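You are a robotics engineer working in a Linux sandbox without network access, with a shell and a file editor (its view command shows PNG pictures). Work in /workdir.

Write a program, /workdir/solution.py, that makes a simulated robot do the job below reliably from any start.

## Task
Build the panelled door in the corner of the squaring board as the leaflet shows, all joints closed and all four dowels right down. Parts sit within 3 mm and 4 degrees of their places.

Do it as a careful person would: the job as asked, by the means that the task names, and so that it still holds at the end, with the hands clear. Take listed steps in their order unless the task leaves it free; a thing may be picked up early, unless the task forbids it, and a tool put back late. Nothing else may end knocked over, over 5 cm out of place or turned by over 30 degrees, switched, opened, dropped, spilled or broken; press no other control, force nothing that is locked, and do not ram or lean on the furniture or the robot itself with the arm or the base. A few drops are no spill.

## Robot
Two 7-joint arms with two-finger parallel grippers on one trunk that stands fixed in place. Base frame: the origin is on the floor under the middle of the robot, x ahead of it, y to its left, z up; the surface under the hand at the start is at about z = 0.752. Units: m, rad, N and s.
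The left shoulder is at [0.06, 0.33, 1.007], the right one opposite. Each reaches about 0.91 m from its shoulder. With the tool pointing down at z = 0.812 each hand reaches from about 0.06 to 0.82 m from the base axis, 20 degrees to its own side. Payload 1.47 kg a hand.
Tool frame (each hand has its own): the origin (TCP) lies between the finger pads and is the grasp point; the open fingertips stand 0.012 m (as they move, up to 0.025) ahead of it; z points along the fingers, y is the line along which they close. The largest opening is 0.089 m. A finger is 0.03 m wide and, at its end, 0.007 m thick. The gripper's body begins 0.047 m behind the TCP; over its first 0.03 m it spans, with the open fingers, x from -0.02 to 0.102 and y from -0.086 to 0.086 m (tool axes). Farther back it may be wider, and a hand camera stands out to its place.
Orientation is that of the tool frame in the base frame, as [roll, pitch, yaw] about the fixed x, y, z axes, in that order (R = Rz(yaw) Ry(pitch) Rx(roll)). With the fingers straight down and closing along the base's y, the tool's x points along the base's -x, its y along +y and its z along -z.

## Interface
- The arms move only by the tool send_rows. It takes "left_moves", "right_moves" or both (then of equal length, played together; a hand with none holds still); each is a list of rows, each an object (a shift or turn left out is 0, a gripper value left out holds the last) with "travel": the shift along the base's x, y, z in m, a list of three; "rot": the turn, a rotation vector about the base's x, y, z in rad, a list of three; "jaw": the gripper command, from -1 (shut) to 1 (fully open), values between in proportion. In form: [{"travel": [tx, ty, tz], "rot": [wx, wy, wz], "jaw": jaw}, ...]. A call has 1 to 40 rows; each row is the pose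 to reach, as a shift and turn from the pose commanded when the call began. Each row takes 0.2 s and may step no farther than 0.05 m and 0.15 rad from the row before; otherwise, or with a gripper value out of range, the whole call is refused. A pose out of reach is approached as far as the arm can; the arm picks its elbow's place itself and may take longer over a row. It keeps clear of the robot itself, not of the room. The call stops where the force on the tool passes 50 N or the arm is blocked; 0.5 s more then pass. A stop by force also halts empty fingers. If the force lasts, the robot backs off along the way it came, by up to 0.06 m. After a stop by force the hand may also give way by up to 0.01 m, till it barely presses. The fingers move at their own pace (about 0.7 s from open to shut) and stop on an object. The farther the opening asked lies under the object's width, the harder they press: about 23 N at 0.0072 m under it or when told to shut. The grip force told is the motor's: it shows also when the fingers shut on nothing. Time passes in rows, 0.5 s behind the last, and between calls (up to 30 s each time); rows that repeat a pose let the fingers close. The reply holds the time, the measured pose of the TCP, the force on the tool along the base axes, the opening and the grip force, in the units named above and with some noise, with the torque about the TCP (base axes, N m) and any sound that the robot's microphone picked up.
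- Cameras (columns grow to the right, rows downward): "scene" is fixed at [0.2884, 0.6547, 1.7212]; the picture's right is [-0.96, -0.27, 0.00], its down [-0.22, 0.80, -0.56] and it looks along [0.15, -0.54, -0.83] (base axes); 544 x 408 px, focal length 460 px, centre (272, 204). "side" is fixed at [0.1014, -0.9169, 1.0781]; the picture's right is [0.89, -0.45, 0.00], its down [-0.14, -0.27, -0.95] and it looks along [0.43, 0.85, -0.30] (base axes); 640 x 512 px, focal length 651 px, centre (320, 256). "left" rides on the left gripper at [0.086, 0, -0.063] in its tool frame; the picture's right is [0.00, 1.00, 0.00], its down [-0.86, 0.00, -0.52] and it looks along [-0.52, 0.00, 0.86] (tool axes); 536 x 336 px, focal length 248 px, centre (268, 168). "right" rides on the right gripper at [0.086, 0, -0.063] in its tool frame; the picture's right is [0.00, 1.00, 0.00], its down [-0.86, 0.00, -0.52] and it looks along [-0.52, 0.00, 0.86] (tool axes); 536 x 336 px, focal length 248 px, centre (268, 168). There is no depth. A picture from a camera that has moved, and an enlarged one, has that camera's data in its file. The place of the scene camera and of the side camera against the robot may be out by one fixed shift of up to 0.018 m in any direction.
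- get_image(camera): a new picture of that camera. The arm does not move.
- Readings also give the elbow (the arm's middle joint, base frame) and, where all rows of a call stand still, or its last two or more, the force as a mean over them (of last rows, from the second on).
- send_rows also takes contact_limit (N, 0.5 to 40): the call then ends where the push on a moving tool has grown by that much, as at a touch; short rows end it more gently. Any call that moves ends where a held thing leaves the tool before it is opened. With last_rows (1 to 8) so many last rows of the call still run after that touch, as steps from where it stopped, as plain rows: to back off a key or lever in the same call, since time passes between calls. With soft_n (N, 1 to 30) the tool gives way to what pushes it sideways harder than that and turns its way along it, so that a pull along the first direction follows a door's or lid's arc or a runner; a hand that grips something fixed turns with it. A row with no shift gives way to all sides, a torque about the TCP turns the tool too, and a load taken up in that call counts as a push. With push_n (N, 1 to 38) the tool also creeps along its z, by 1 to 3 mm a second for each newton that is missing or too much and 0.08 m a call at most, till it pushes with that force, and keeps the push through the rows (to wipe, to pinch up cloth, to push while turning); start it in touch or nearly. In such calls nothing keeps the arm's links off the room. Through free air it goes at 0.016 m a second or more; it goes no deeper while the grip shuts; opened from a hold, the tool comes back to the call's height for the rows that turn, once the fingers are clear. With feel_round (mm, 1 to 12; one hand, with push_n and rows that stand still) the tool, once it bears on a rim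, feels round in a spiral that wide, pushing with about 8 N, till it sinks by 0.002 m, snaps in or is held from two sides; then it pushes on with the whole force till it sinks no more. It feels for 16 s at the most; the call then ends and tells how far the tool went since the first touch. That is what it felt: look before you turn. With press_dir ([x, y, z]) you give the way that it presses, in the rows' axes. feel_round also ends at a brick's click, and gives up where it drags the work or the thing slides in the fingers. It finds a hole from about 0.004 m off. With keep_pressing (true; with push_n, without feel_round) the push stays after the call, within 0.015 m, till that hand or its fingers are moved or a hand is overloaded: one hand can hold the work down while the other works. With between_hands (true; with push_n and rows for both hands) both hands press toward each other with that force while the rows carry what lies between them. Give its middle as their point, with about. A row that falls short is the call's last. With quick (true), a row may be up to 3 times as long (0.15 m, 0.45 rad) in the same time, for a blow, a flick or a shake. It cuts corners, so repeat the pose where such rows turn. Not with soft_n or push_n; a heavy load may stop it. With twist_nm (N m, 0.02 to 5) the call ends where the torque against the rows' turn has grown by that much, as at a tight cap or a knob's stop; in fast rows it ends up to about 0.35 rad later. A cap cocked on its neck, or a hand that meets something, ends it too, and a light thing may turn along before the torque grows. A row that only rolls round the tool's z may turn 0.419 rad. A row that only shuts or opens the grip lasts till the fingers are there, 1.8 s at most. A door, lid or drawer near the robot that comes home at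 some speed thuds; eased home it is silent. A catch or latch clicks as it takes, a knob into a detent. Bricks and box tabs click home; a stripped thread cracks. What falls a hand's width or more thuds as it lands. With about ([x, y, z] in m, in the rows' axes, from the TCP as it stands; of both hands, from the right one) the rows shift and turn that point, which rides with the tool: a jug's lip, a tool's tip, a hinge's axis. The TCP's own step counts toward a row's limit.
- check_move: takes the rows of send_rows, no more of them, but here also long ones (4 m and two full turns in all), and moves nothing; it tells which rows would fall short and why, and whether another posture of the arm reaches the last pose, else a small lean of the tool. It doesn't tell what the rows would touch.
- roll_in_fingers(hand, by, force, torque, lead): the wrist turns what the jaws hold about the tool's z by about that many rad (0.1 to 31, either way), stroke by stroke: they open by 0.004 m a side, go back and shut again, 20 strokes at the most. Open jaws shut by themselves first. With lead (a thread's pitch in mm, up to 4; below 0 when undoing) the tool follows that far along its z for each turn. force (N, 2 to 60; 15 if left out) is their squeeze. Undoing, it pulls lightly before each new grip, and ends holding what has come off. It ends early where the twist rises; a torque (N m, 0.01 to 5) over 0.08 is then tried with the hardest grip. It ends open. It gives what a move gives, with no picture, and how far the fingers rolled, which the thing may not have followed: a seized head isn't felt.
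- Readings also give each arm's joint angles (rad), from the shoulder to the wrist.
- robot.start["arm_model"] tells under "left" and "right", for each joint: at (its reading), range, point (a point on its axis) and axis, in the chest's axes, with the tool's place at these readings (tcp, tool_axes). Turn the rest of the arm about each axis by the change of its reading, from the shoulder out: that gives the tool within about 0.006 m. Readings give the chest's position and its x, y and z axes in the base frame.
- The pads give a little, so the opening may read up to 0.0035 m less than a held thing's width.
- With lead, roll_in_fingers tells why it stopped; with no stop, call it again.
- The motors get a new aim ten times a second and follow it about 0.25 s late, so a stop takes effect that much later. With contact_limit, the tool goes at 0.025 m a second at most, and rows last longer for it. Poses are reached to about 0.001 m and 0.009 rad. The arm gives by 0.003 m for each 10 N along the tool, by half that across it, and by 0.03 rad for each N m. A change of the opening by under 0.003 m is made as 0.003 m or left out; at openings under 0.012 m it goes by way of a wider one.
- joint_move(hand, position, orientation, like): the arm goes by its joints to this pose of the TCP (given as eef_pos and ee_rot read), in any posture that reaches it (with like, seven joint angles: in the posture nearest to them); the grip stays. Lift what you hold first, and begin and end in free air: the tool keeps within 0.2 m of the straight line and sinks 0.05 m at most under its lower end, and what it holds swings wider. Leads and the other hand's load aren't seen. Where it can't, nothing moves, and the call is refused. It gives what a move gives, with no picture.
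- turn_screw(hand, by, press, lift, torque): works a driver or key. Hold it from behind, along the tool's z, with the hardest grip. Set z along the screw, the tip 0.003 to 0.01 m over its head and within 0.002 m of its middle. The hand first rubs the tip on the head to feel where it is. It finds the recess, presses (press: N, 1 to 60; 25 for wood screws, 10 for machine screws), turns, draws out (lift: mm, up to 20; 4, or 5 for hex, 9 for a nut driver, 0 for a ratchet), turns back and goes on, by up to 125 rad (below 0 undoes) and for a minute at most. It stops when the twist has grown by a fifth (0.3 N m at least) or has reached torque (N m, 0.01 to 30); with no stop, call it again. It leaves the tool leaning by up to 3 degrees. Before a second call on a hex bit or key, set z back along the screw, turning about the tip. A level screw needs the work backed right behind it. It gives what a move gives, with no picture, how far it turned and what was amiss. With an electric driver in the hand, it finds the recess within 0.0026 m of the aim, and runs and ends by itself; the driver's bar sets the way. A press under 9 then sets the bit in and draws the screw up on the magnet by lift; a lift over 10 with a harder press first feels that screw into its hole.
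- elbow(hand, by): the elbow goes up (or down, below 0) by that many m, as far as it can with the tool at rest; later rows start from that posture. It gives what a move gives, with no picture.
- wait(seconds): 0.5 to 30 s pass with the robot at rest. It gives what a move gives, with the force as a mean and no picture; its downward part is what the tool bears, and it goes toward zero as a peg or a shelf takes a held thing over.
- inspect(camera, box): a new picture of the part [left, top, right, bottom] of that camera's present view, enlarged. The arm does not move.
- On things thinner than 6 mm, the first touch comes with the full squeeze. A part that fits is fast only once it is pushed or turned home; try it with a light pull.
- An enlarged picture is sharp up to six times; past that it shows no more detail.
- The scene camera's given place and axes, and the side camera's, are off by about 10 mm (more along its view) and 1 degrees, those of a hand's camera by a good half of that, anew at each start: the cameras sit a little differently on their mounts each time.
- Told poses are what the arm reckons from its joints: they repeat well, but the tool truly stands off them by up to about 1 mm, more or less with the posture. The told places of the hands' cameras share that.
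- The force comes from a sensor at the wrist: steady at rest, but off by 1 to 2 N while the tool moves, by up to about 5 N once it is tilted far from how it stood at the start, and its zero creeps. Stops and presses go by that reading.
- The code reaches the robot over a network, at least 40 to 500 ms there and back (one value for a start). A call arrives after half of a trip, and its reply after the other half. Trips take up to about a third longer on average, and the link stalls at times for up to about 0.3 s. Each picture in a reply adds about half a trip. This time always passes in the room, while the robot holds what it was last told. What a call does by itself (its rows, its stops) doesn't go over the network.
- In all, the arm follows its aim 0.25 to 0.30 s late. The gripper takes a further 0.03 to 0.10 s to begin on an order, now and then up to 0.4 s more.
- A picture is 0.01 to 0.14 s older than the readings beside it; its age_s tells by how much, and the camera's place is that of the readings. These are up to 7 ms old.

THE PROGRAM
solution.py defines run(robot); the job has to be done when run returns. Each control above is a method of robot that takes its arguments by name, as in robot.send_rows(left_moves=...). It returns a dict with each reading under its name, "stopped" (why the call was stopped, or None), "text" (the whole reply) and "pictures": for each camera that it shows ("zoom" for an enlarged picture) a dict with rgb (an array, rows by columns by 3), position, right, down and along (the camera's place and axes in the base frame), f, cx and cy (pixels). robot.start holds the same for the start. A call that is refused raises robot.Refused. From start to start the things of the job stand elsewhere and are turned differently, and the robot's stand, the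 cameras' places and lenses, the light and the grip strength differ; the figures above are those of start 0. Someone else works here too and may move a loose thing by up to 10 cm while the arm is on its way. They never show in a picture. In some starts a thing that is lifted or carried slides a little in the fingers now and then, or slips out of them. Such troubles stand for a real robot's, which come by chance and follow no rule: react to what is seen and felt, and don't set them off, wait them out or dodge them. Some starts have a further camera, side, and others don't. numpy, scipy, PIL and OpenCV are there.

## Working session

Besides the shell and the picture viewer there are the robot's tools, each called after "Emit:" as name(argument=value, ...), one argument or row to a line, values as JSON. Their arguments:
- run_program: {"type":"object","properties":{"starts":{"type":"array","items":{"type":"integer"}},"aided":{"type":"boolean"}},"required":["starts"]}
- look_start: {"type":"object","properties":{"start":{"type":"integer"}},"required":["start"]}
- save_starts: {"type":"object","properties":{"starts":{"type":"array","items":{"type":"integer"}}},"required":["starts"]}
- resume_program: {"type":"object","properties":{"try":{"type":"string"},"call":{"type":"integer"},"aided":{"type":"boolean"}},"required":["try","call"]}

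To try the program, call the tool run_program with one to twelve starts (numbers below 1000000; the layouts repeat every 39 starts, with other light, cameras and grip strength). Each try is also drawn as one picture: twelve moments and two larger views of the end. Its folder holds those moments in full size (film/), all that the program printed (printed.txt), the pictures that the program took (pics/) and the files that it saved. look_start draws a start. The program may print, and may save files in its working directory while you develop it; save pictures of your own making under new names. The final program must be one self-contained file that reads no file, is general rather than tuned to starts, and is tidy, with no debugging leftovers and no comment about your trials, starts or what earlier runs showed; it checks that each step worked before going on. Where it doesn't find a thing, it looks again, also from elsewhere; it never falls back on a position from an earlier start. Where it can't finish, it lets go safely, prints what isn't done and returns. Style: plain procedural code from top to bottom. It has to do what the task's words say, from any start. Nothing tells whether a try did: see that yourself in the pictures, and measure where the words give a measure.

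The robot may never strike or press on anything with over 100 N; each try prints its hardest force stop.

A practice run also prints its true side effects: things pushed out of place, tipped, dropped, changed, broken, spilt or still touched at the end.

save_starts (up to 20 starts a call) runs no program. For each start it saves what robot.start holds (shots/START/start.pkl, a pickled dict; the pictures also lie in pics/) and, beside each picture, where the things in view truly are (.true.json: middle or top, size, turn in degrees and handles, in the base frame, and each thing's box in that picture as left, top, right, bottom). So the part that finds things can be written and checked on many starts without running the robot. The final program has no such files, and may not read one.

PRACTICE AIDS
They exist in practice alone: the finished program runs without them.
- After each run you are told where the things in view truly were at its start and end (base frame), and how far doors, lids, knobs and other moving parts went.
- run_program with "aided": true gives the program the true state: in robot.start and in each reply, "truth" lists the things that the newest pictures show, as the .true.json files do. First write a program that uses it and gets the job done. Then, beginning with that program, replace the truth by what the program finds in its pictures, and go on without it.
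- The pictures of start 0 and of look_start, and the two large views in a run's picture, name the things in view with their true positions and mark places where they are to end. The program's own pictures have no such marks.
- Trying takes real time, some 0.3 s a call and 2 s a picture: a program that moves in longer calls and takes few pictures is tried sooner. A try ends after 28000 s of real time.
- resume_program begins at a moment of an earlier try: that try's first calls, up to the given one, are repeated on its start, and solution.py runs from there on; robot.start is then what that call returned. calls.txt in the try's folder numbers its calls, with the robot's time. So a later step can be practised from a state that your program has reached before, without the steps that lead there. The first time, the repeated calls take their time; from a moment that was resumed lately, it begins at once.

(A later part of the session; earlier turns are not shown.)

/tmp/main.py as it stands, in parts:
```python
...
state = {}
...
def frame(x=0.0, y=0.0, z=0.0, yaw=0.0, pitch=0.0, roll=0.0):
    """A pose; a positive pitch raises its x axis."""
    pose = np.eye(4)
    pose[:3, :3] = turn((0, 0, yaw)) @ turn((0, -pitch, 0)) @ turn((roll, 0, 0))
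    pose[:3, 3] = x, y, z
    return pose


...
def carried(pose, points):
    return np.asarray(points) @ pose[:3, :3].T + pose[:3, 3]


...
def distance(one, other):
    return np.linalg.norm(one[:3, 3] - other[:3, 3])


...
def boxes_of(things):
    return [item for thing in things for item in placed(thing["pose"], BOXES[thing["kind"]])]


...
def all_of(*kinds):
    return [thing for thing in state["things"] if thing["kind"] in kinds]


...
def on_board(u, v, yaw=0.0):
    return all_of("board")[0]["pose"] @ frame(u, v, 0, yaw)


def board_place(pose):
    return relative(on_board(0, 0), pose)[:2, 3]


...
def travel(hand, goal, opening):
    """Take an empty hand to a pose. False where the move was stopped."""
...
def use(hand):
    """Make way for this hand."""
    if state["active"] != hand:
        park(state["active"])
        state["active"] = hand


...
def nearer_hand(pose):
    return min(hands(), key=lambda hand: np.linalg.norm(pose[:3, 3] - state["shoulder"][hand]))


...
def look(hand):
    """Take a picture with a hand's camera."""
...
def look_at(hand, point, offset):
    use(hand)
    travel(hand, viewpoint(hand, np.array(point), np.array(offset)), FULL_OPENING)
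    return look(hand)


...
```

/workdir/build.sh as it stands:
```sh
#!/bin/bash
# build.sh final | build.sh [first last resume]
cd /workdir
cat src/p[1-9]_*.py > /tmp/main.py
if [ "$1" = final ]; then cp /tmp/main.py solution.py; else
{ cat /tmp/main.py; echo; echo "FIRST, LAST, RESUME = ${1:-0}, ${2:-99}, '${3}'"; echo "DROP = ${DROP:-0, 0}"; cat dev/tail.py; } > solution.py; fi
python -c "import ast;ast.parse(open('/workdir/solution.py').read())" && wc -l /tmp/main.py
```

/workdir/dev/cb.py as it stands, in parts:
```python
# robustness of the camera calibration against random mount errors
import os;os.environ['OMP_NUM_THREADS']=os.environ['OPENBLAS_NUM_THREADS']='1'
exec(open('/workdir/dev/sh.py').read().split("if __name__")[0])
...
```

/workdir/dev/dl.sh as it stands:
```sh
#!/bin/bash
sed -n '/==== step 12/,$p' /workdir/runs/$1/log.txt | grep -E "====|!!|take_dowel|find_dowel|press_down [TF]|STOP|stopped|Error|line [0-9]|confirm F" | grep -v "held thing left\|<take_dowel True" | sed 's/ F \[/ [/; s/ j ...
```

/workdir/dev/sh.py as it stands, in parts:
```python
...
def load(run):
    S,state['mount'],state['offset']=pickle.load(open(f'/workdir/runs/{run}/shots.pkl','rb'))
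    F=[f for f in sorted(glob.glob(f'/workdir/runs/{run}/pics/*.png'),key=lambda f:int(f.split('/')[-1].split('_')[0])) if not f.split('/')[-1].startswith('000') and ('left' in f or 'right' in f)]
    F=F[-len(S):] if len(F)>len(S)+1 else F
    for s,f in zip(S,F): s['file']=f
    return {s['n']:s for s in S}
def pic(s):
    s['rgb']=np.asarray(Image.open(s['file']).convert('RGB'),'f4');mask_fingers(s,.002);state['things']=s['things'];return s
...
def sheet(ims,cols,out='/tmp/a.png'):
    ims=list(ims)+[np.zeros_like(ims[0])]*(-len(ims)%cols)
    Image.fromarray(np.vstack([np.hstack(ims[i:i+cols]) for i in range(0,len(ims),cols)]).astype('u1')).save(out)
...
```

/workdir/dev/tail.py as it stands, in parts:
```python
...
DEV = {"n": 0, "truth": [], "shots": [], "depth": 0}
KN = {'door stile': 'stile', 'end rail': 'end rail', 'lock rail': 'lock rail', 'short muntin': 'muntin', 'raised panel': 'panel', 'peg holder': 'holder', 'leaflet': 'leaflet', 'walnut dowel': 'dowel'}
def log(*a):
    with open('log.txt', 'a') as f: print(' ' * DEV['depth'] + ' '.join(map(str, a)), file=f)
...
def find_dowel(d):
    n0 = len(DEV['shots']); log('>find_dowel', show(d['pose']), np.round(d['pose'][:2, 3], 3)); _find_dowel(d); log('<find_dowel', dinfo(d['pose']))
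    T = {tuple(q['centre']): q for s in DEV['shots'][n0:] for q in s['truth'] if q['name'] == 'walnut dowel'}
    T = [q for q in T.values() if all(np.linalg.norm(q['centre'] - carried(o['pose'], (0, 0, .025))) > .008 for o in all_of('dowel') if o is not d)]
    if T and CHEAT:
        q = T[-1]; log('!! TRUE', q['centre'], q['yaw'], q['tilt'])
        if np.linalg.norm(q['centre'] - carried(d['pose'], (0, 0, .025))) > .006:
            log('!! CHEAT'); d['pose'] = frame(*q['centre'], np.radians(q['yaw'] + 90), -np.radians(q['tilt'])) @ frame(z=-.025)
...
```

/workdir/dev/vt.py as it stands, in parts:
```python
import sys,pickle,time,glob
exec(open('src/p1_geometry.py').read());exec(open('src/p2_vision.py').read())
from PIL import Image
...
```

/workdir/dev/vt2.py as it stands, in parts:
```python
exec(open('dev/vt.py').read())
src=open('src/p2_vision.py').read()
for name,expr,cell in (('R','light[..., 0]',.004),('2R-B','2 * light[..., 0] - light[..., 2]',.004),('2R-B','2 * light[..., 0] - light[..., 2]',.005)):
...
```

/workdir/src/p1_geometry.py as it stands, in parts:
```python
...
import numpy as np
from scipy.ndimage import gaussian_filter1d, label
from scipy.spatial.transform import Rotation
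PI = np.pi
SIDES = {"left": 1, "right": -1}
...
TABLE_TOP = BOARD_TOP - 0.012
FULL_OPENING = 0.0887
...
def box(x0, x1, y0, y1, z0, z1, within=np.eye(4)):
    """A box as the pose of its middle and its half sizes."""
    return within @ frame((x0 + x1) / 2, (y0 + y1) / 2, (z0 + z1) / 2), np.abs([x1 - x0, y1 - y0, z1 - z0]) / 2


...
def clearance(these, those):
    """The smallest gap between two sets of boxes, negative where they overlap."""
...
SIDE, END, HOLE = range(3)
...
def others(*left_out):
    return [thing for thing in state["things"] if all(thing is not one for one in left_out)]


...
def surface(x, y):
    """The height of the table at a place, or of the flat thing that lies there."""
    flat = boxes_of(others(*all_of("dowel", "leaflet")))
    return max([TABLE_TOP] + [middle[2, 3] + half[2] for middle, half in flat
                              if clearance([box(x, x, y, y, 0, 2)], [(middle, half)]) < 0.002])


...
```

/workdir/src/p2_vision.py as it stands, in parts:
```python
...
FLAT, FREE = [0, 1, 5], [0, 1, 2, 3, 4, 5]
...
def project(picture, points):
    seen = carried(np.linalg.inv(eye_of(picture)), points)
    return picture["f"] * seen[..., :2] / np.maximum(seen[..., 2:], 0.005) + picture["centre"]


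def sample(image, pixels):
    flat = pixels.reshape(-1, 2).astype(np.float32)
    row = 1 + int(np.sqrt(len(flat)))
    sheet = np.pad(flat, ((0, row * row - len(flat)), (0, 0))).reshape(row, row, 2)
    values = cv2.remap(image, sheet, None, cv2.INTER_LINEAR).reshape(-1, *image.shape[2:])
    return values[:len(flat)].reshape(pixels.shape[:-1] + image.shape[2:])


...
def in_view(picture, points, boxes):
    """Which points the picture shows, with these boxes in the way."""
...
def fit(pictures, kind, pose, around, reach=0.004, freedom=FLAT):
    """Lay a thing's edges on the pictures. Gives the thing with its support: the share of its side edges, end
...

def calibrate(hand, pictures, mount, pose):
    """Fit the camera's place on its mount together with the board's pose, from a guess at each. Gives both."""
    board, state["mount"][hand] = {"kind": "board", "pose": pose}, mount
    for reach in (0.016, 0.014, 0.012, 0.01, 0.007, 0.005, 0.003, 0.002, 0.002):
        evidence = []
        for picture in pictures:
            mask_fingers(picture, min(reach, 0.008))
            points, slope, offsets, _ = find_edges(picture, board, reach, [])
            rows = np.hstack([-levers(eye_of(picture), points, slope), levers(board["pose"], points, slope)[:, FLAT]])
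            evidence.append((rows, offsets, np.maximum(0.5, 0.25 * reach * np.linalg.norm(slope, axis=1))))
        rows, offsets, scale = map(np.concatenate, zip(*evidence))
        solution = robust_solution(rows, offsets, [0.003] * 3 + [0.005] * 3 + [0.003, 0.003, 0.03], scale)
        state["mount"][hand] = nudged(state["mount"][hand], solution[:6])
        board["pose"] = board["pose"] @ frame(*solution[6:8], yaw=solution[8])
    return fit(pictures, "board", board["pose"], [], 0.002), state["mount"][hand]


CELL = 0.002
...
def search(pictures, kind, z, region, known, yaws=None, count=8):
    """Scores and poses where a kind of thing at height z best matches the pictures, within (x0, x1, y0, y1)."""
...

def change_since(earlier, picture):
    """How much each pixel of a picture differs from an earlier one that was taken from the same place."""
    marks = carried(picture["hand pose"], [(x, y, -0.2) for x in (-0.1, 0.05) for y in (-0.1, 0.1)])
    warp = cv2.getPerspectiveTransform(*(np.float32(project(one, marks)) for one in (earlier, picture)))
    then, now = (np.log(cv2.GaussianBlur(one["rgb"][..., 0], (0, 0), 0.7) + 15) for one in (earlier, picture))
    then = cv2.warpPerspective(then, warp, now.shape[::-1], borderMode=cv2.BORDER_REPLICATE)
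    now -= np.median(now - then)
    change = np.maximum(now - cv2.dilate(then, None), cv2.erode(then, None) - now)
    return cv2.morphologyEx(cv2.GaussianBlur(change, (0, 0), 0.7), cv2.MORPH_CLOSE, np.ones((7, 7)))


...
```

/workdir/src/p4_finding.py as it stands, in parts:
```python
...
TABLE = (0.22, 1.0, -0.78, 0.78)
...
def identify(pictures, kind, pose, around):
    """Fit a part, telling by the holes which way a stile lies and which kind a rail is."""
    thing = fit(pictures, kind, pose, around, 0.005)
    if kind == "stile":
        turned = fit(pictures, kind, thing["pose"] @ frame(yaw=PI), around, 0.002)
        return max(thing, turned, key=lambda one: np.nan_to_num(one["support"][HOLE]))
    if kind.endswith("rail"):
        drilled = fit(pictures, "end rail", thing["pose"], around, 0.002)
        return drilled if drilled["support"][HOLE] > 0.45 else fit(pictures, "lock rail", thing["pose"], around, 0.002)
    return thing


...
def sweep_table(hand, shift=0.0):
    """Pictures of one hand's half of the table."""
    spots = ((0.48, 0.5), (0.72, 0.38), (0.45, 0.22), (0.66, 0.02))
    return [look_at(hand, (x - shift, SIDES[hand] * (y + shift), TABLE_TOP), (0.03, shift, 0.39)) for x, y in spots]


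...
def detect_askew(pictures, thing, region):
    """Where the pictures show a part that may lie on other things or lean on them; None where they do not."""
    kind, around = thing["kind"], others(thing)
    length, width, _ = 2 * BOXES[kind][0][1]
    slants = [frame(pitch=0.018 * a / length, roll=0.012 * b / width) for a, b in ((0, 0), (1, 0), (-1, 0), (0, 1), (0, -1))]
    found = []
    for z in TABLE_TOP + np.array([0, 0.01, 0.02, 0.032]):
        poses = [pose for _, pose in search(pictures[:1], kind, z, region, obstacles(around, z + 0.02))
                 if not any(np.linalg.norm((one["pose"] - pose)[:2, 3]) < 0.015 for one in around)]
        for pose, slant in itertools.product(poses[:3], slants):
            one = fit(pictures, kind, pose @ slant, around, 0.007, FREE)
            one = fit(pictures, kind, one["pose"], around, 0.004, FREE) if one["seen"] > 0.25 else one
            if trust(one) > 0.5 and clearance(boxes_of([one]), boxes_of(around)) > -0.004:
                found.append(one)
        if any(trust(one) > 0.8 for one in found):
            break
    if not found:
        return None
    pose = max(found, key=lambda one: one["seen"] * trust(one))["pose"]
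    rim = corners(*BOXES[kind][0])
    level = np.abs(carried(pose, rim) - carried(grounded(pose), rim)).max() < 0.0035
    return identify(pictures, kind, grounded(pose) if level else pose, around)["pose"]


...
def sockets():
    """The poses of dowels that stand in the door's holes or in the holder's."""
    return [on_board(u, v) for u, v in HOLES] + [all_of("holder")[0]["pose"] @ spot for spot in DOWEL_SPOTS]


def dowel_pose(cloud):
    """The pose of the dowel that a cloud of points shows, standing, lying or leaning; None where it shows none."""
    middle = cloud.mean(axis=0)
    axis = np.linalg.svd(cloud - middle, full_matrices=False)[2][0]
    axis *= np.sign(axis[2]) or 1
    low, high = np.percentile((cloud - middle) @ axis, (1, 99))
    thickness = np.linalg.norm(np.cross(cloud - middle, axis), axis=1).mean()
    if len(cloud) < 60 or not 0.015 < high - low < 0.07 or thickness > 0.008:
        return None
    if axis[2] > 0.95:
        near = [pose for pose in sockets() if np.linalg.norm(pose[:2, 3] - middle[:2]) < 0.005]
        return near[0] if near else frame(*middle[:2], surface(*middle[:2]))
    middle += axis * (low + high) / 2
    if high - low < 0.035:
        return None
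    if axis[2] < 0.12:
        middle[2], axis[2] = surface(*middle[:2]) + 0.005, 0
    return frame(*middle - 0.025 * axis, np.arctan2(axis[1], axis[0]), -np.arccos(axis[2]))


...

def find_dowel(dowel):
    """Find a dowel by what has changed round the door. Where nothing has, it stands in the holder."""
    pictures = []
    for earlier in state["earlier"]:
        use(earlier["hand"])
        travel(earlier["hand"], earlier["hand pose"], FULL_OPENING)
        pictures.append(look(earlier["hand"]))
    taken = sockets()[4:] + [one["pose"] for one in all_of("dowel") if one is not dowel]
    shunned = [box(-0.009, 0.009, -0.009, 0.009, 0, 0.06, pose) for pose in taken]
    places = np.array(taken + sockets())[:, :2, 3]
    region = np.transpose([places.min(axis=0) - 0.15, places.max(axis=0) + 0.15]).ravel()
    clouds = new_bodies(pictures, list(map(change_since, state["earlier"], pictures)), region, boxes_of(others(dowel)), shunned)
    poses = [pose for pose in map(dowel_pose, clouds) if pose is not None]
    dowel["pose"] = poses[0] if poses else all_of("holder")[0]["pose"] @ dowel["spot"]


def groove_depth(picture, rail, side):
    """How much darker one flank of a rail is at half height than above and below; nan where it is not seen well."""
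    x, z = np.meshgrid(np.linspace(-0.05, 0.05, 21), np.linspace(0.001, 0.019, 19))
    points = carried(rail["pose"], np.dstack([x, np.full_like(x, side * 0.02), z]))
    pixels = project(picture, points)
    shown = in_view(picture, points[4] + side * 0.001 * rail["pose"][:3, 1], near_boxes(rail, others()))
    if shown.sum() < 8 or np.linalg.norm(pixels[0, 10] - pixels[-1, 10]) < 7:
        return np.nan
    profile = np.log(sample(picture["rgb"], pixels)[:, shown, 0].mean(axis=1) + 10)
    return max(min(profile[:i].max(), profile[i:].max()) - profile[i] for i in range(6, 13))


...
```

```bash
cd /workdir && cat > dev/door.py <<'E'
# true door state (board frame, mm) at pictures: door.py run [from-call]
exec(open('/workdir/dev/sh.py').read().split("if __name__")[0])
S=load(sys.argv[1]);last=None
for n,s in S.items():
    if n<int(sys.argv[2]): continue
    state['things']=s['things']
    row=[]
    for q in s['truth']:
        if q['name'] in('door stile','end rail'):
            u,v=board_place(frame(*q['centre']))
            if -.02<u<.3 and -.02<v<.3: row.append('%s(%.0f %.0f %s)'%(q['name'][-5:-3],u*1e3,v*1e3,q['yaw']))
    row=sorted(row)
    if row!=last and len(row)>=4: print(n,*row);last=row
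E
python dev/door.py 019_start13 470 | head; sed -n '/#596/,/#611/p' runs/019_start13/log.txt | sed 's/ j3,5,7 [-0-9. ]* t / t /' | cut -c1-120; python dev/sh.py 019_start13 1 $(grep picture runs/019_start13/log.txt | sed 's/#//; s/ pic.*//' | awk '$1>632' | head -3| tr '\n' ' ')
```

```text
470  r(101 270 89.0)  r(102 21 -90.0) st(21 146 -90.0) st(241 146 90.0)
480  r(101 270 89.0)  r(102 21 -90.0) st(21 146 -90.0) st(214 146 90.0)
499  r(101 270 90.0)  r(102 21 -90.0) st(182 145 90.0) st(21 146 -90.0)
580  r(101 276 91.0)  r(102 25 -89.0) st(184 152 90.0) st(21 149 -90.0)
806  r(101 276 91.0)  r(102 25 -89.0) st(184 151 90.0) st(21 149 -90.0)
 #596 picture left
 #597 l J (695.7 196.2 940.5 -105.2) F [-0.5, 0.6, 0.4] w 0.0888 0.0 t 994.7 
 #598 l 2 L (695.8 196.2 940.4 -105.2) F [-0.4, 0.6, 0.3] w 0.0888 0.1 t 996.0 
 #600 picture left
 <find_dowel B(101.3 145.0 25.0 -179.8) mid [0.6455 0.0009 0.777 ] axis [ 1.   -0.04  0.  ] truth-est [-0.5 -1.9  0. ] y
 !! TRUE [0.645, -0.001, 0.777] -89.0 90
>take_dowel left dowel cost 7.7 shift -23 z 53.3 ypr [180.  38.   0.] open 26 from B(76.3 145.8 25.0 178.1) to B(177.0 2
 #601 l J B(208.5 141.7 109.2 178.0) F [-3.2, 2.3, 0.2] w 0.0888 0.0 t 1006.2 
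 #602 l 2 L B(208.3 141.8 109.0 177.8) F [-3.0, 2.2, 0.3] w 0.0888 0.0 t 1007.3 
 #604 l 2 L B(156.8 142.9 69.8 178.2) F [-2.9, 2.1, 0.0] w 0.0257 0.1 t 1010.2 
 #605 l 1 L5 B(129.0 144.3 47.8 178.2) F [-2.9, 2.0, -0.1] w 0.0257 0.1 t 1012.4 
 #606 l 1 L B(129.2 143.8 48.1 178.1) F [-3.1, 2.2, -0.2] w 0.0101 28.2 t 1013.8 
<take_dowel True
>drop_in 
 #607 l 1 L B(129.9 144.2 82.6 178.1) F [-3.1, 2.7, -0.1] w 0.0101 28.6 t 1014.7 
 #608 l 27 L B(196.9 281.2 94.1 30.1) F [-2.8, 1.4, 0.9] w 0.0101 28.0 t 1021.2 
 #610 l 9 L5 B(196.3 281.7 73.2 30.1) F [-3.3, 1.4, 1.2] w 0.0101 27.5 t 1024.8 stopped in row 8 (left hand): the force 
 #611 l 2 L B(199.8 282.2 79.3 30.0) F [-2.8, 1.4, 0.6] w 0.0101 27.3 t 1026.0 
```

View /tmp/a.png

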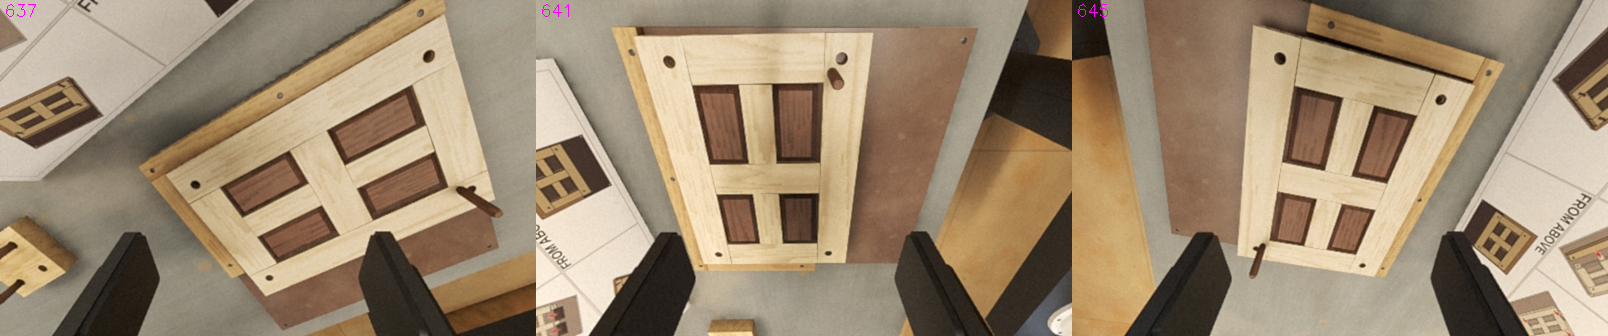

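```bash
cd /workdir && cat > dev/fd.py <<'E'
# offline find_dowel over logged cases: fd.py [run call]  (draws that case)
import os;os.environ['OMP_NUM_THREADS']=os.environ['OPENBLAS_NUM_THREADS']='1'
exec(open('/workdir/dev/sh.py').read().split("if __name__")[0])
from multiprocessing import Pool
cv2.setNumThreads(1)
def cases(run):
    L=open(f'/workdir/runs/{run}/log.txt').read();L=L[L.find('==== step 12'):].split('\n')
    P=lambda L:[int(m.group(1)) for l in L for m in [re.search(r'#(\d+) picture',l)] if m]
    return [(run,P(L),P(L[i:])) for i,l in enumerate(L) if '>find_dowel' in l]
def one(c,show=False):
    run,ref,now=c
    S,state['mount'],state['offset']=pickle.load(open(f'/workdir/runs/{run}/shots.pkl','rb'))
    F=sorted([f for f in glob.glob(f'/workdir/runs/{run}/pics/*.png') if not f.split('/')[-1].startswith('000')],key=lambda f:int(f.split('/')[-1].split('_')[0]))[-len(S):]
    for s,f in zip(S,F): s['file']=f
    S={s['n']:s for s in S}
    E=[pic(S[n]) for n in ref[:NV]];P=[pic(S[n]) for n in now[:NV]]
    D=[d for d in all_of('dowel') if 'slot' not in d and distance(d['pose'],all_of('holder')[0]['pose']@d['spot'])>.001]
    if not D: return None
    dowel=D[0];state['earlier']=E
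    T={tuple(q['centre']):q for s in P for q in s['truth'] if q['name']=='walnut dowel'}
    T=[q for q in T.values() if all(np.linalg.norm(q['centre']-carried(o['pose'],(0,0,.025)))>.008 for o in all_of('dowel') if o is not dowel)]
    t=time.time();p=locate_dowel(P,dowel);t=time.time()-t
    q=T[-1] if T else None;txt='%s %d '%(run,now[0])
    if q: ax=frame(0,0,0,np.radians(q['yaw']+90),-np.radians(q['tilt']))[:3,2];txt+='true B%s z%.0f tilt %d '%(np.round(board_place(frame(*q['centre']))*1e3),q['centre'][2]*1e3,q['tilt'])
    if p is None: txt+='NONE'
    elif q:
        e=(carried(p,(0,0,.025))-q['centre'])*1e3;al=e@ax;an=np.degrees(np.arccos(min(1,abs(ax@p[:3,2]))))
        txt+='along %.1f across %.1f angle %.0f'%(al,np.linalg.norm(e-al*ax),an)+(' BAD' if np.linalg.norm(e)>4 or an>8 else '')
    txt+=' %s %.1fs'%(state.pop('note',''),t)
    if show:
        ims=[]
        for e,pp in zip(E,P):
            u=project(pp,np.array([q['centre']]))[0];c=change_since(e,pp)
            cut=lambda im:cv2.resize(cv2.getRectSubPix(im,(66,66),tuple(map(float,u))),None,fx=4,fy=4,interpolation=cv2.INTER_CUBIC)
            ims.append(np.vstack([cut(e['rgb']),cut(pp['rgb']),np.dstack([cut(np.float32(np.clip(np.abs(c).reshape(*c.shape[:2],-1).max(2)*600,0,255)))]*3)]).clip(0,255))
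        sheet(ims,len(ims))
    return txt
NV=int(os.environ.get('NV',6))
R=['018_start7']+[f'019_start{k}' for k in (10,13,15,17,18,42)] if 'RUNS' not in os.environ else [r.split('/')[-1] for r in sorted(glob.glob('/workdir/runs/'+os.environ['RUNS']))]
C=[c for r in R for c in cases(r)[:4 if r=='019_start13' else 99]]
if len(sys.argv)>2: print(one([c for c in C if c[0]==sys.argv[1] and c[2][0]==int(sys.argv[2])][0],True))
else:
    with Pool(2) as p:
        for r in p.map(one,C,1): print(r)
E
python - <<'E'
s=open('/workdir/src/p4_finding.py').read()
a=s.index('    taken = sockets()[4:] +');b=s.index('def groove_depth')
body=s[a:b]
s=s[:a]+'''    pose = locate_dowel(pictures, dowel)
    dowel["pose"] = all_of("holder")[0]["pose"] @ dowel["spot"] if pose is None else pose


'''+s[b:]
body=body[:body.index('    dowel["pose"] = poses[0]')]+'    return poses[0] if poses else None\n\n\n'
s=s.replace('def find_dowel(','def locate_dowel(pictures, dowel):\n'+body+'def find_dowel(')
open('/workdir/src/p4_finding.py','w').write(s)
E
./build.sh; python dev/fd.py
```

```text
1440 /tmp/main.py
018_start7 559 true B[47. 89.] z777 tilt 90 along 6.7 across 3.7 angle 0 BAD  5.5s
018_start7 618 true B[ -58. -100.] z745 tilt 90 along 0.1 across 2.0 angle 2  5.8s
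019_start10 694 true B[218. 627.] z745 tilt 90 NONE  5.6s
019_start10 770 true B[  23. -200.] z765 tilt 0 along -10.2 across 2.2 angle 29 BAD  6.3s
019_start10 825 true B[-47. -93.] z745 tilt 90 along 0.4 across 1.5 angle 1  5.5s
019_start10 861 true B[179. 279.] z777 tilt 0 along 0.0 across 229.0 angle 90 BAD  7.1s
019_start13 544 true B[ 27. -78.] z745 tilt 90 along 1.2 across 0.4 angle 1  5.1s
019_start13 580 true B[102. 147.] z777 tilt 90 along 0.6 across 1.9 angle 3  5.6s
019_start13 637 true B[169. 266.] z797 tilt 180 along 20.0 across 222.1 angle 90 BAD  4.6s
019_start13 693 true B[173. 272.] z777 tilt 90 along -18.6 across 40.5 angle 38 BAD  4.8s
019_start15 640 true B[  81. -138.] z745 tilt 90 along 0.1 across 0.5 angle 1  5.7s
019_start15 699 true B[-28. 129.] z745 tilt 90 NONE  5.8s
019_start17 659 true B[-51. -98.] z745 tilt 90 along 0.8 across 3.2 angle 2  6.0s
019_start17 695 true B[100. 145.] z777 tilt 90 along 0.8 across 0.3 angle 1  5.9s
019_start17 754 true B[ 325. -115.] z745 tilt 90 NONE  4.5s
019_start17 807 true B[ -22. -138.] z745 tilt 90 along -1.1 across 0.4 angle 4  4.6s
019_start17 843 true B[101. 145.] z777 tilt 90 along 0.7 across 0.3 angle 0  5.3s
019_start18 813 true B[51. 89.] z797 tilt 0 along 0.0 across 3.0 angle 0  5.3s
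019_start18 866 true B[ -37. -191.] z745 tilt 90 along -1.8 across 1.1 angle 1  5.3s
019_start18 902 true B[100. 146.] z777 tilt 90 along 0.3 across 2.7 angle 1  6.4s
019_start42 629 true B[54. 30.] z777 tilt 90 along 0.7 across 0.7 angle 2  5.5s
019_start42 687 true B[ -26. -162.] z745 tilt 90 along -0.6 across 0.1 angle 1  5.0s
019_start42 723 true B[102. 146.] z777 tilt 90 along 0.2 across 0.8 angle 0  4.4s
019_start42 786 true B[108. -46.] z745 tilt 90 along 2.2 across 4.5 angle 9 BAD  4.4s
019_start42 820 true B[20. 58.] z777 tilt 90 along -1.9 across 0.1 angle 1  4.0s
019_start42 856 true B[111.  17.] z777 tilt 90 along -1.0 across 0.5 angle 1  5.1s
019_start42 910 true B[25.  8.] z777 tilt 90 along 0.6 across 1.1 angle 10 BAD  5.1s
```

```bash
cd /workdir && python dev/fd.py 019_start10 770 && cp /tmp/a.png /tmp/a1.png && python dev/fd.py 019_start42 786 && python -c "
from PIL import Image
a,b=Image.open('/tmp/a1.png'),Image.open('/tmp/a.png');W=Image.new('RGB',(a.width,a.height*2));W.paste(a,(0,0));W.paste(b,(0,a.height));W.resize((a.width*3//4,a.height*3//2)).save('/tmp/a.png')"
```

```text
019_start10 770 true B[  23. -200.] z765 tilt 0 along -10.2 across 2.2 angle 29 BAD  4.4s
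019_start42 786 true B[108. -46.] z745 tilt 90 along 2.2 across 4.5 angle 9 BAD  4.4s
```

View /tmp/a.png

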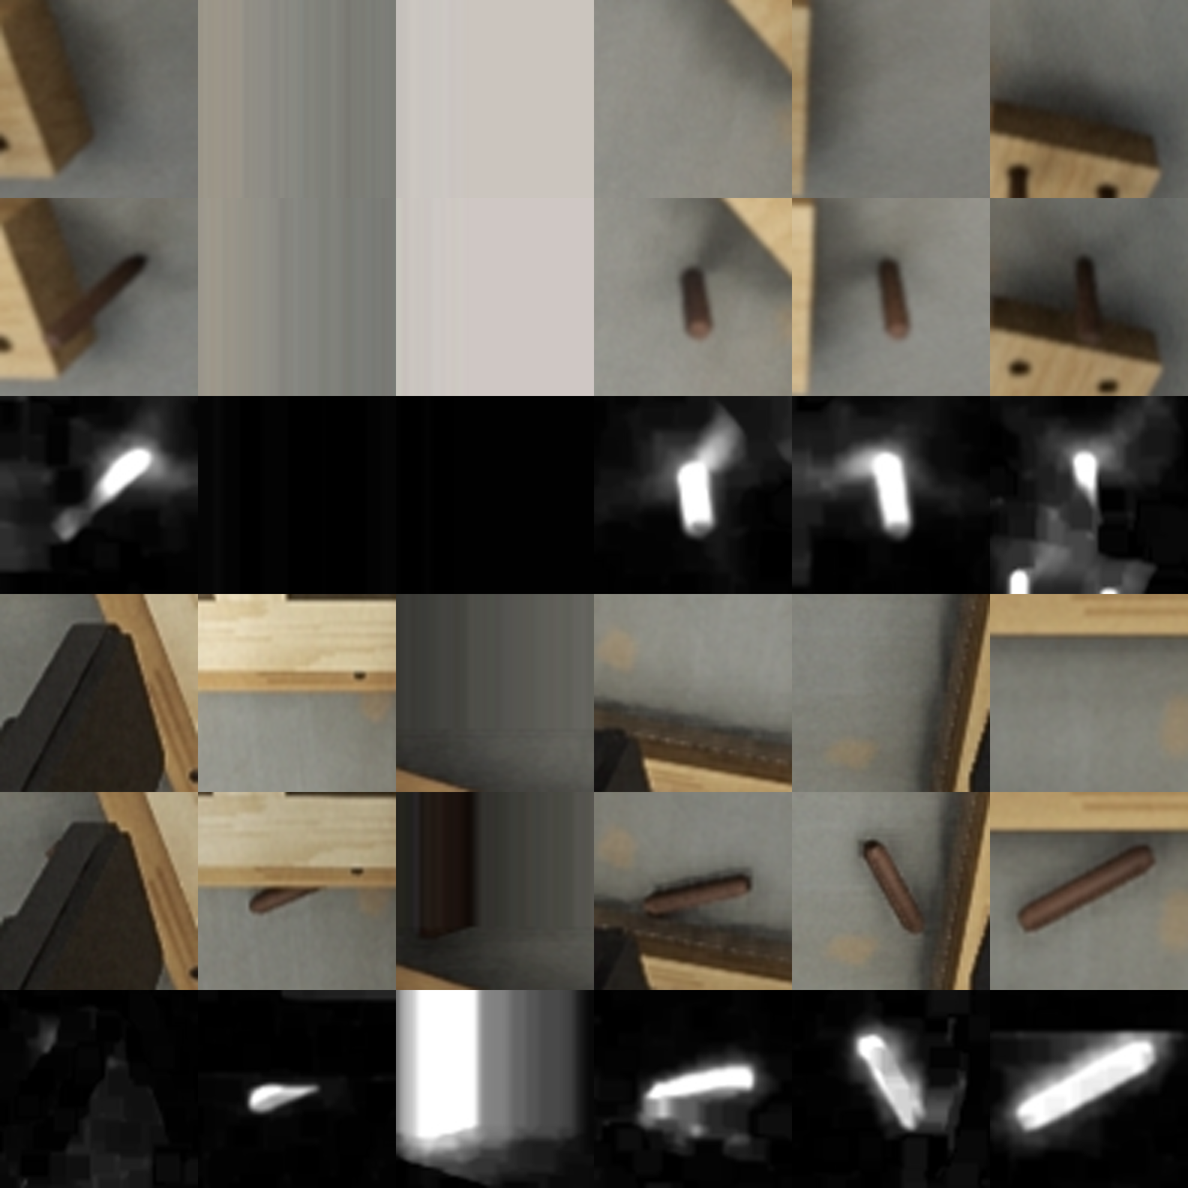

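```bash
cd /workdir && cat > /tmp/col.py <<'E'
exec(open('/workdir/dev/sh.py').read().split("if __name__")[0])
for run in ['015_start%d'%k for k in (2,4,5,6,8,9)]+['019_start%d'%k for k in (10,13,15,17,18,42)]:
    S=load(run);n0=int(re.search(r'step 12 .* after call (\d+)',open(f'runs/{run}/log.txt').read()).group(1))
    P=[pic(s) for n,s in S.items() if n>n0][:6];state['things']=P[0]['things'];out={}
    for p in P:
        L=np.log(cv2.GaussianBlur(p['rgb'],(0,0),.7)+15)
        def add(k,pts,bx=[]):
            pts=np.array(pts);v=in_view(p,pts,bx);out.setdefault(k,[]).extend(sample(L,project(p,pts))[v])
        add('panel',[carried(t['pose'],(x,0,.02)) for t in all_of('panel') for x in (-.02,0,.02)])
        add('wood',[carried(t['pose'],(x,0,.02)) for t in all_of('stile') for x in (-.05,0,.05)])
        add('board',[on_board(.26,v)[:3,3] for v in (.05,.15,.25)],boxes_of(all_of('stile')))
        add('table',[on_board(u,-.07)[:3,3]-(0,0,.012) for u in (.05,.15,.25)],boxes_of(all_of('stile','holder')))
        add('dowel',[np.array(q['centre'])+(0,0,z) for q in p['truth'] if q['name']=='walnut dowel' and q['tilt']==0 for z in (.005,.012,.019)])
    print(run[4:],' '.join('%s R%.2f RG%.2f[%.2f] RB%.2f'%(k[:2],np.median(v[:,0]),np.median(v[:,0]-v[:,1]),np.percentile(v[:,0]-v[:,1],10),np.median(v[:,0]-v[:,2])) for k,v in ((k,np.array(v)) for k,v in out.items()) if len(v)))
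E
python /tmp/col.py
```

```text
start2 pa R4.87 RG0.22[0.17] RB0.37 wo R5.29 RG0.05[0.03] RB0.20 bo R4.97 RG0.17[0.15] RB0.33 ta R5.15 RG-0.01[-0.02] RB0.02 do R4.49 RG0.25[0.20] RB0.47
start4 pa R4.96 RG0.26[0.24] RB0.44 wo R5.45 RG0.05[0.03] RB0.20 bo R4.91 RG0.22[0.21] RB0.41 ta R5.03 RG-0.00[-0.01] RB0.06 do R4.78 RG0.25[0.22] RB0.42
start5 pa R5.18 RG0.31[0.29] RB0.54 wo R5.60 RG0.03[0.02] RB0.17 bo R4.98 RG0.30[0.30] RB0.54 ta R5.34 RG0.05[0.04] RB0.15 do R4.82 RG0.33[0.29] RB0.60
start6 pa R4.83 RG0.26[0.24] RB0.45 wo R5.37 RG0.08[0.07] RB0.24 bo R4.95 RG0.22[0.22] RB0.41 ta R4.96 RG0.02[0.01] RB0.11 do R4.26 RG0.24[0.22] RB0.45
start8 pa R4.89 RG0.27[0.25] RB0.48 wo R5.50 RG0.06[0.05] RB0.22 bo R4.83 RG0.23[0.15] RB0.44 ta R5.05 RG0.02[0.01] RB0.11 do R4.56 RG0.28[0.24] RB0.52
start9 pa R4.55 RG0.24[0.23] RB0.45 wo R5.10 RG0.11[0.11] RB0.40 bo R4.90 RG0.21[0.21] RB0.44 ta R5.19 RG0.01[0.01] RB0.12 do R4.61 RG0.24[0.21] RB0.45
start10 pa R4.83 RG0.26[0.23] RB0.44 wo R5.40 RG0.07[0.07] RB0.21 bo R4.89 RG0.21[0.18] RB0.37 ta R5.02 RG0.02[0.00] RB0.08 do R4.29 RG0.28[0.23] RB0.52
start13 pa R5.09 RG0.31[0.28] RB0.56 wo R5.55 RG0.09[0.08] RB0.25 bo R5.07 RG0.26[0.21] RB0.49 ta R5.15 RG0.06[0.04] RB0.18 do R4.45 RG0.34[0.28] RB0.63
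start15 pa R4.89 RG0.25[0.23] RB0.45 wo R5.40 RG0.06[0.06] RB0.21 bo R4.92 RG0.19[0.14] RB0.38 ta R5.03 RG0.00[-0.01] RB0.08 do R4.38 RG0.28[0.22] RB0.54
start17 pa R4.69 RG0.27[0.25] RB0.47 wo R5.33 RG0.08[0.07] RB0.30 bo R4.75 RG0.21[0.19] RB0.41 ta R4.92 RG0.02[0.01] RB0.12 do R4.36 RG0.27[0.22] RB0.54
start18 pa R4.89 RG0.27[0.25] RB0.51 wo R5.39 RG0.07[0.06] RB0.25 bo R4.86 RG0.24[0.19] RB0.47 ta R5.01 RG0.03[0.02] RB0.15 do R4.29 RG0.30[0.22] RB0.58
start42 pa R4.90 RG0.27[0.25] RB0.45 wo R5.43 RG0.06[0.05] RB0.20 bo R4.92 RG0.23[0.16] RB0.40 ta R4.98 RG0.01[0.01] RB0.09 do R4.19 RG0.29[0.25] RB0.51
```

```bash
cd /workdir && python - <<'E'
s=open('src/p2_vision.py').read()
a=s.index('def change_since(')
s=s[:a]+'''def compare(earlier, picture):
    """Note how much each pixel has changed since an earlier picture from the same place, and what it says for a
    new dowel there: 1 where it has changed and has the colour of walnut, -1 where neither is so."""
    marks = carried(picture["hand pose"], [(x, y, -0.2) for x in (-0.1, 0.05) for y in (-0.1, 0.1)])
    warp = cv2.getPerspectiveTransform(*(np.float32(project(one, marks)) for one in (earlier, picture)))
    then, now = (np.log(cv2.GaussianBlur(one["rgb"][..., :2], (0, 0), 0.7) + 15) for one in (earlier, picture))
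    then = cv2.warpPerspective(then, warp, now.shape[1::-1], borderMode=cv2.BORDER_REPLICATE)
    then += np.median(now - then, axis=(0, 1))
    change = np.maximum(now - cv2.dilate(then, None), cv2.erode(then, None) - now).max(axis=2)
    change = cv2.morphologyEx(cv2.GaussianBlur(change, (0, 0), 0.7), cv2.MORPH_CLOSE, np.ones((7, 7)))
    red = now[..., 0] - now[..., 1]
    picture["change"] = np.clip(change / 0.2, 0, 1)
    picture["dowel"] = picture["change"] + np.clip((red - np.percentile(red, 15) - 0.1) / 0.1, 0, 1) - 1


def votes(pictures, layer, points, boxes):
    """The mean of a layer of the pictures at points, over those that show them past the boxes; less where few do."""
    total, count = np.zeros(len(points)), np.ones(len(points))
    for picture in pictures:
        shown = in_view(picture, points, [])
        shown[shown.copy()] = in_view(picture, points[shown], boxes)
        total += shown * sample(picture[layer], project(picture, points))
        count += shown
    return total / count


def best_rod(pictures, x, y, boxes):
    """The score, middle and axis of the dowel that best fits the pictures near a place."""
    steps = np.moveaxis(np.indices((45, 45, 42)), 0, 3).reshape(-1, 3)
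    origin = np.array([x - 22 * CELL, y - 22 * CELL, TABLE_TOP + 0.001])
    boxes = [item for item in boxes if clearance([item], [box(x, x, y, y, 0, 2)]) < 0.12]
    field = gaussian_filter(votes(pictures, "dowel", origin + CELL * steps, boxes).reshape(45, 45, 42), 1.2)
    middles, best = steps[np.argsort(-field.ravel())[:1500]], (-1, None, None)
    for slope, yaw in [(PI / 2, 0), *itertools.product(np.arange(0, 1.2, 0.13), np.arange(120) * PI / 60)]:
        axis = frame(yaw=yaw, pitch=slope)[:3, 0]
        along = middles.T[:, :, None] + np.outer(axis, np.linspace(-0.023, 0.023, 12) / CELL)[:, None]
        scores = map_coordinates(field, along, order=1).mean(axis=1) - 0.04 * (0 < slope < 1.5) - 0.001 * middles[:, 2]
        if scores.max() > best[0]:
            best = scores.max(), origin + CELL * middles[scores.argmax()], axis
    return best
'''
s=s.replace('''def calibrate(''','''def fit_either_way(pictures, kind, pose, around, reach, freedom=FLAT):
    """Fit a part, telling by the holes which way a stile lies."""
    thing = fit(pictures, kind, pose, around, reach, freedom)
    if kind != "stile":
        return thing
    turned = fit(pictures, kind, thing["pose"] @ frame(yaw=PI), around, 0.002, freedom)
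    return max(thing, turned, key=lambda one: np.nan_to_num(one["support"][HOLE]))


def calibrate(''')
open('src/p2_vision.py','w').write(s)

s=open('src/p1_geometry.py').read()
s=s.replace('from scipy.ndimage import gaussian_filter1d, label','from scipy.ndimage import gaussian_filter, gaussian_filter1d, map_coordinates')
open('src/p1_geometry.py','w').write(s)

s=open('src/p4_finding.py').read()
s=s.replace('''    """Fit a part, telling by the holes which way a stile lies and which kind a rail is."""
    thing = fit(pictures, kind, pose, around, 0.005)
    if kind == "stile":
        turned = fit(pictures, kind, thing["pose"] @ frame(yaw=PI), around, 0.002)
        return max(thing, turned, key=lambda one: np.nan_to_num(one["support"][HOLE]))
''','''    """Fit a part, telling by the holes which kind a rail is."""
    thing = fit_either_way(pictures, kind, pose, around, 0.005)
''')
s=s.replace('''            one = fit(pictures, kind, one["pose"], around, 0.004, FREE) if''','''            one = fit_either_way(pictures, kind, one["pose"], around, 0.004, FREE) if''')
a=s.index('def dowel_pose(');b=s.index('def groove_depth')
s=s[:a]+'''def free_sockets(dowel):
    return [pose for pose in sockets() if all(distance(pose, one["pose"]) > 0.01 for one in all_of("dowel") if one is not dowel)]


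def note_table():
    """Take pictures of the door, the way to the holder and the whole table, to tell later where a dowel has fallen."""
    door, holder = on_board(0.101, 0.145), all_of("holder")[0]["pose"]
    hand = nearer_hand(holder)
    wide = sweep_table(*SIDES.keys() - {hand}) + sweep_table(hand)
    near = [look_at(hand, door[:3, 3] + share * (holder - door)[:3, 3], (*offset, 0.26))
            for share in (0, 0.7) for offset in ((0.14, 0), (-0.04, -0.16), (-0.04, 0.16))]
    state["earlier"] = near, wide[::-1]


def look_again(earlier):
    use(earlier["hand"])
    travel(earlier["hand"], earlier["hand pose"], FULL_OPENING)
    picture = look(earlier["hand"])
    compare(earlier, picture)
    return picture


def locate_dowel(pictures, dowel):
    """How sure it is that the pictures show a dowel, and its pose: in a hole, standing, lying or leaning."""
    boxes = boxes_of(others(dowel))
    for pose in free_sockets(dowel):
        stem = carried(pose, [(0, 0, z) for z in np.linspace(0.026, 0.046, 6)])
        if distance(pose, all_of("holder")[0]["pose"]) < 0.04 and votes(pictures, "change", stem, boxes).mean() < 0.15:
            return 1.0, pose
    levels = TABLE_TOP + np.array([0.005, 0.017, 0.029, 0.04, 0.055])
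    points = np.stack(np.meshgrid(*(np.arange(*TABLE[k:k + 2], 0.004) for k in (0, 2)), levels), axis=3)
    field = np.zeros(points.shape[:3])
    likely = np.any([sample(one["dowel"] * one["clear"], project(one, points)) > 0.5 for one in pictures], axis=0)
    field[likely] = votes(pictures, "dowel", points[likely], boxes).clip(0)
    field = gaussian_filter(field.max(axis=2) ** 2, 2.5)
    peaks = np.argwhere((field == cv2.dilate(field, np.ones((13, 13)))) & (field > 0.25 * field.max()))
    rods = [best_rod(pictures, *points[i, j, 0, :2], boxes) for i, j in sorted(peaks, key=lambda at: -field[tuple(at)])[:3]]
    if not rods:
        return 0.0, None
    score, middle, axis = max(rods, key=lambda rod: rod[0])
    if axis[2] > 0.99:
        near = [pose for pose in sockets() if np.linalg.norm(pose[:2, 3] - middle[:2]) < 0.004]
        return score, near[0] if near else frame(*middle[:2], surface(*middle[:2]))
    if axis[2] < 0.01:
        middle[2] = surface(*middle[:2]) + 0.005
    return score, frame(*middle - 0.025 * axis, np.arctan2(axis[1], axis[0]), -np.arccos(axis[2]))


'''+s[b:]
open('src/p4_finding.py','w').write(s)
E
./build.sh
python - <<'E'
s=open('/workdir/dev/fd.py').read()
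s=s.replace("t=time.time();p=locate_dowel(P,dowel);t=time.time()-t","t=time.time();list(map(compare,E,P));sc,p=locate_dowel(P,dowel);t=time.time()-t;state['note']='score %.2f'%sc")
s=s.replace("c=change_since(e,pp)","c=(pp['dowel']+1)*.21")
open('/workdir/dev/fd.py','w').write(s)
E
python dev/fd.py
```

```text
1458 /tmp/main.py
018_start7 559 true B[47. 89.] z777 tilt 90 along 0.9 across 2.9 angle 1 score 0.63 7.0s
018_start7 618 true B[ -58. -100.] z745 tilt 90 along 1.2 across 1.9 angle 1 score 0.66 6.8s
019_start10 694 true B[218. 627.] z745 tilt 90 along 22.0 across 894.8 angle 90 BAD score 0.18 5.4s
019_start10 770 true B[  23. -200.] z765 tilt 0 along 0.0 across 1.4 angle 0 score 0.53 12.4s
019_start10 825 true B[-47. -93.] z745 tilt 90 along -0.0 across 0.0 angle 0 score 0.66 6.0s
019_start10 861 true B[179. 279.] z777 tilt 0 along 0.0 across 151.6 angle 90 BAD score 0.63 20.2s
019_start13 544 true B[ 27. -78.] z745 tilt 90 along -0.0 across 1.0 angle 2 score 0.68 5.8s
019_start13 580 true B[102. 147.] z777 tilt 90 along 1.0 across 1.0 angle 1 score 0.70 23.4s
019_start13 637 true B[169. 266.] z797 tilt 180 along 0.0 across 2.2 angle 0 score 0.60 21.1s
019_start13 693 true B[173. 272.] z777 tilt 90 along 0.1 across 2.2 angle 0 score 0.61 18.6s
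019_start15 640 true B[  81. -138.] z745 tilt 90 along 0.5 across 0.9 angle 0 score 0.67 9.2s
019_start15 699 true B[-28. 129.] z745 tilt 90 along 0.0 across 0.0 angle 2 score 0.47 15.1s
019_start17 659 true B[-51. -98.] z745 tilt 90 along 0.9 across 0.4 angle 1 score 0.68 9.9s
019_start17 695 true B[100. 145.] z777 tilt 90 along 1.0 across 0.0 angle 1 score 0.70 11.1s
019_start17 754 true B[ 325. -115.] z745 tilt 90 along -0.8 across 1.8 angle 3 score 0.41 16.6s
019_start17 807 true B[ -22. -138.] z745 tilt 90 along 1.3 across 0.5 angle 2 score 0.66 16.8s
019_start17 843 true B[101. 145.] z777 tilt 90 along 0.0 across 0.0 angle 2 score 0.70 19.6s
019_start18 813 true B[51. 89.] z797 tilt 0 along 0.0 across 2.2 angle 0 score 0.66 7.7s
019_start18 866 true B[ -37. -191.] z745 tilt 90 along -2.1 across 0.7 angle 1 score 0.64 5.2s
019_start18 902 true B[100. 146.] z777 tilt 90 along 0.0 across 1.0 angle 0 score 0.71 6.6s
019_start42 629 true B[54. 30.] z777 tilt 90 along -1.5 across 1.3 angle 2 score 0.68 5.5s
019_start42 687 true B[ -26. -162.] z745 tilt 90 along -1.4 across 2.4 angle 0 score 0.68 4.3s
019_start42 723 true B[102. 146.] z777 tilt 90 along 1.0 across 2.0 angle 1 score 0.69 6.2s
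019_start42 786 true B[108. -46.] z745 tilt 90 along 0.7 across 2.7 angle 0 score 0.64 4.6s
019_start42 820 true B[20. 58.] z777 tilt 90 along -2.7 across 0.8 angle 1 score 0.68 13.9s
019_start42 856 true B[111.  17.] z777 tilt 90 along -1.2 across 0.7 angle 2 score 0.69 5.1s
019_start42 910 true B[25.  8.] z777 tilt 90 along 0.3 across 1.0 angle 3 score 0.72 6.9s
```

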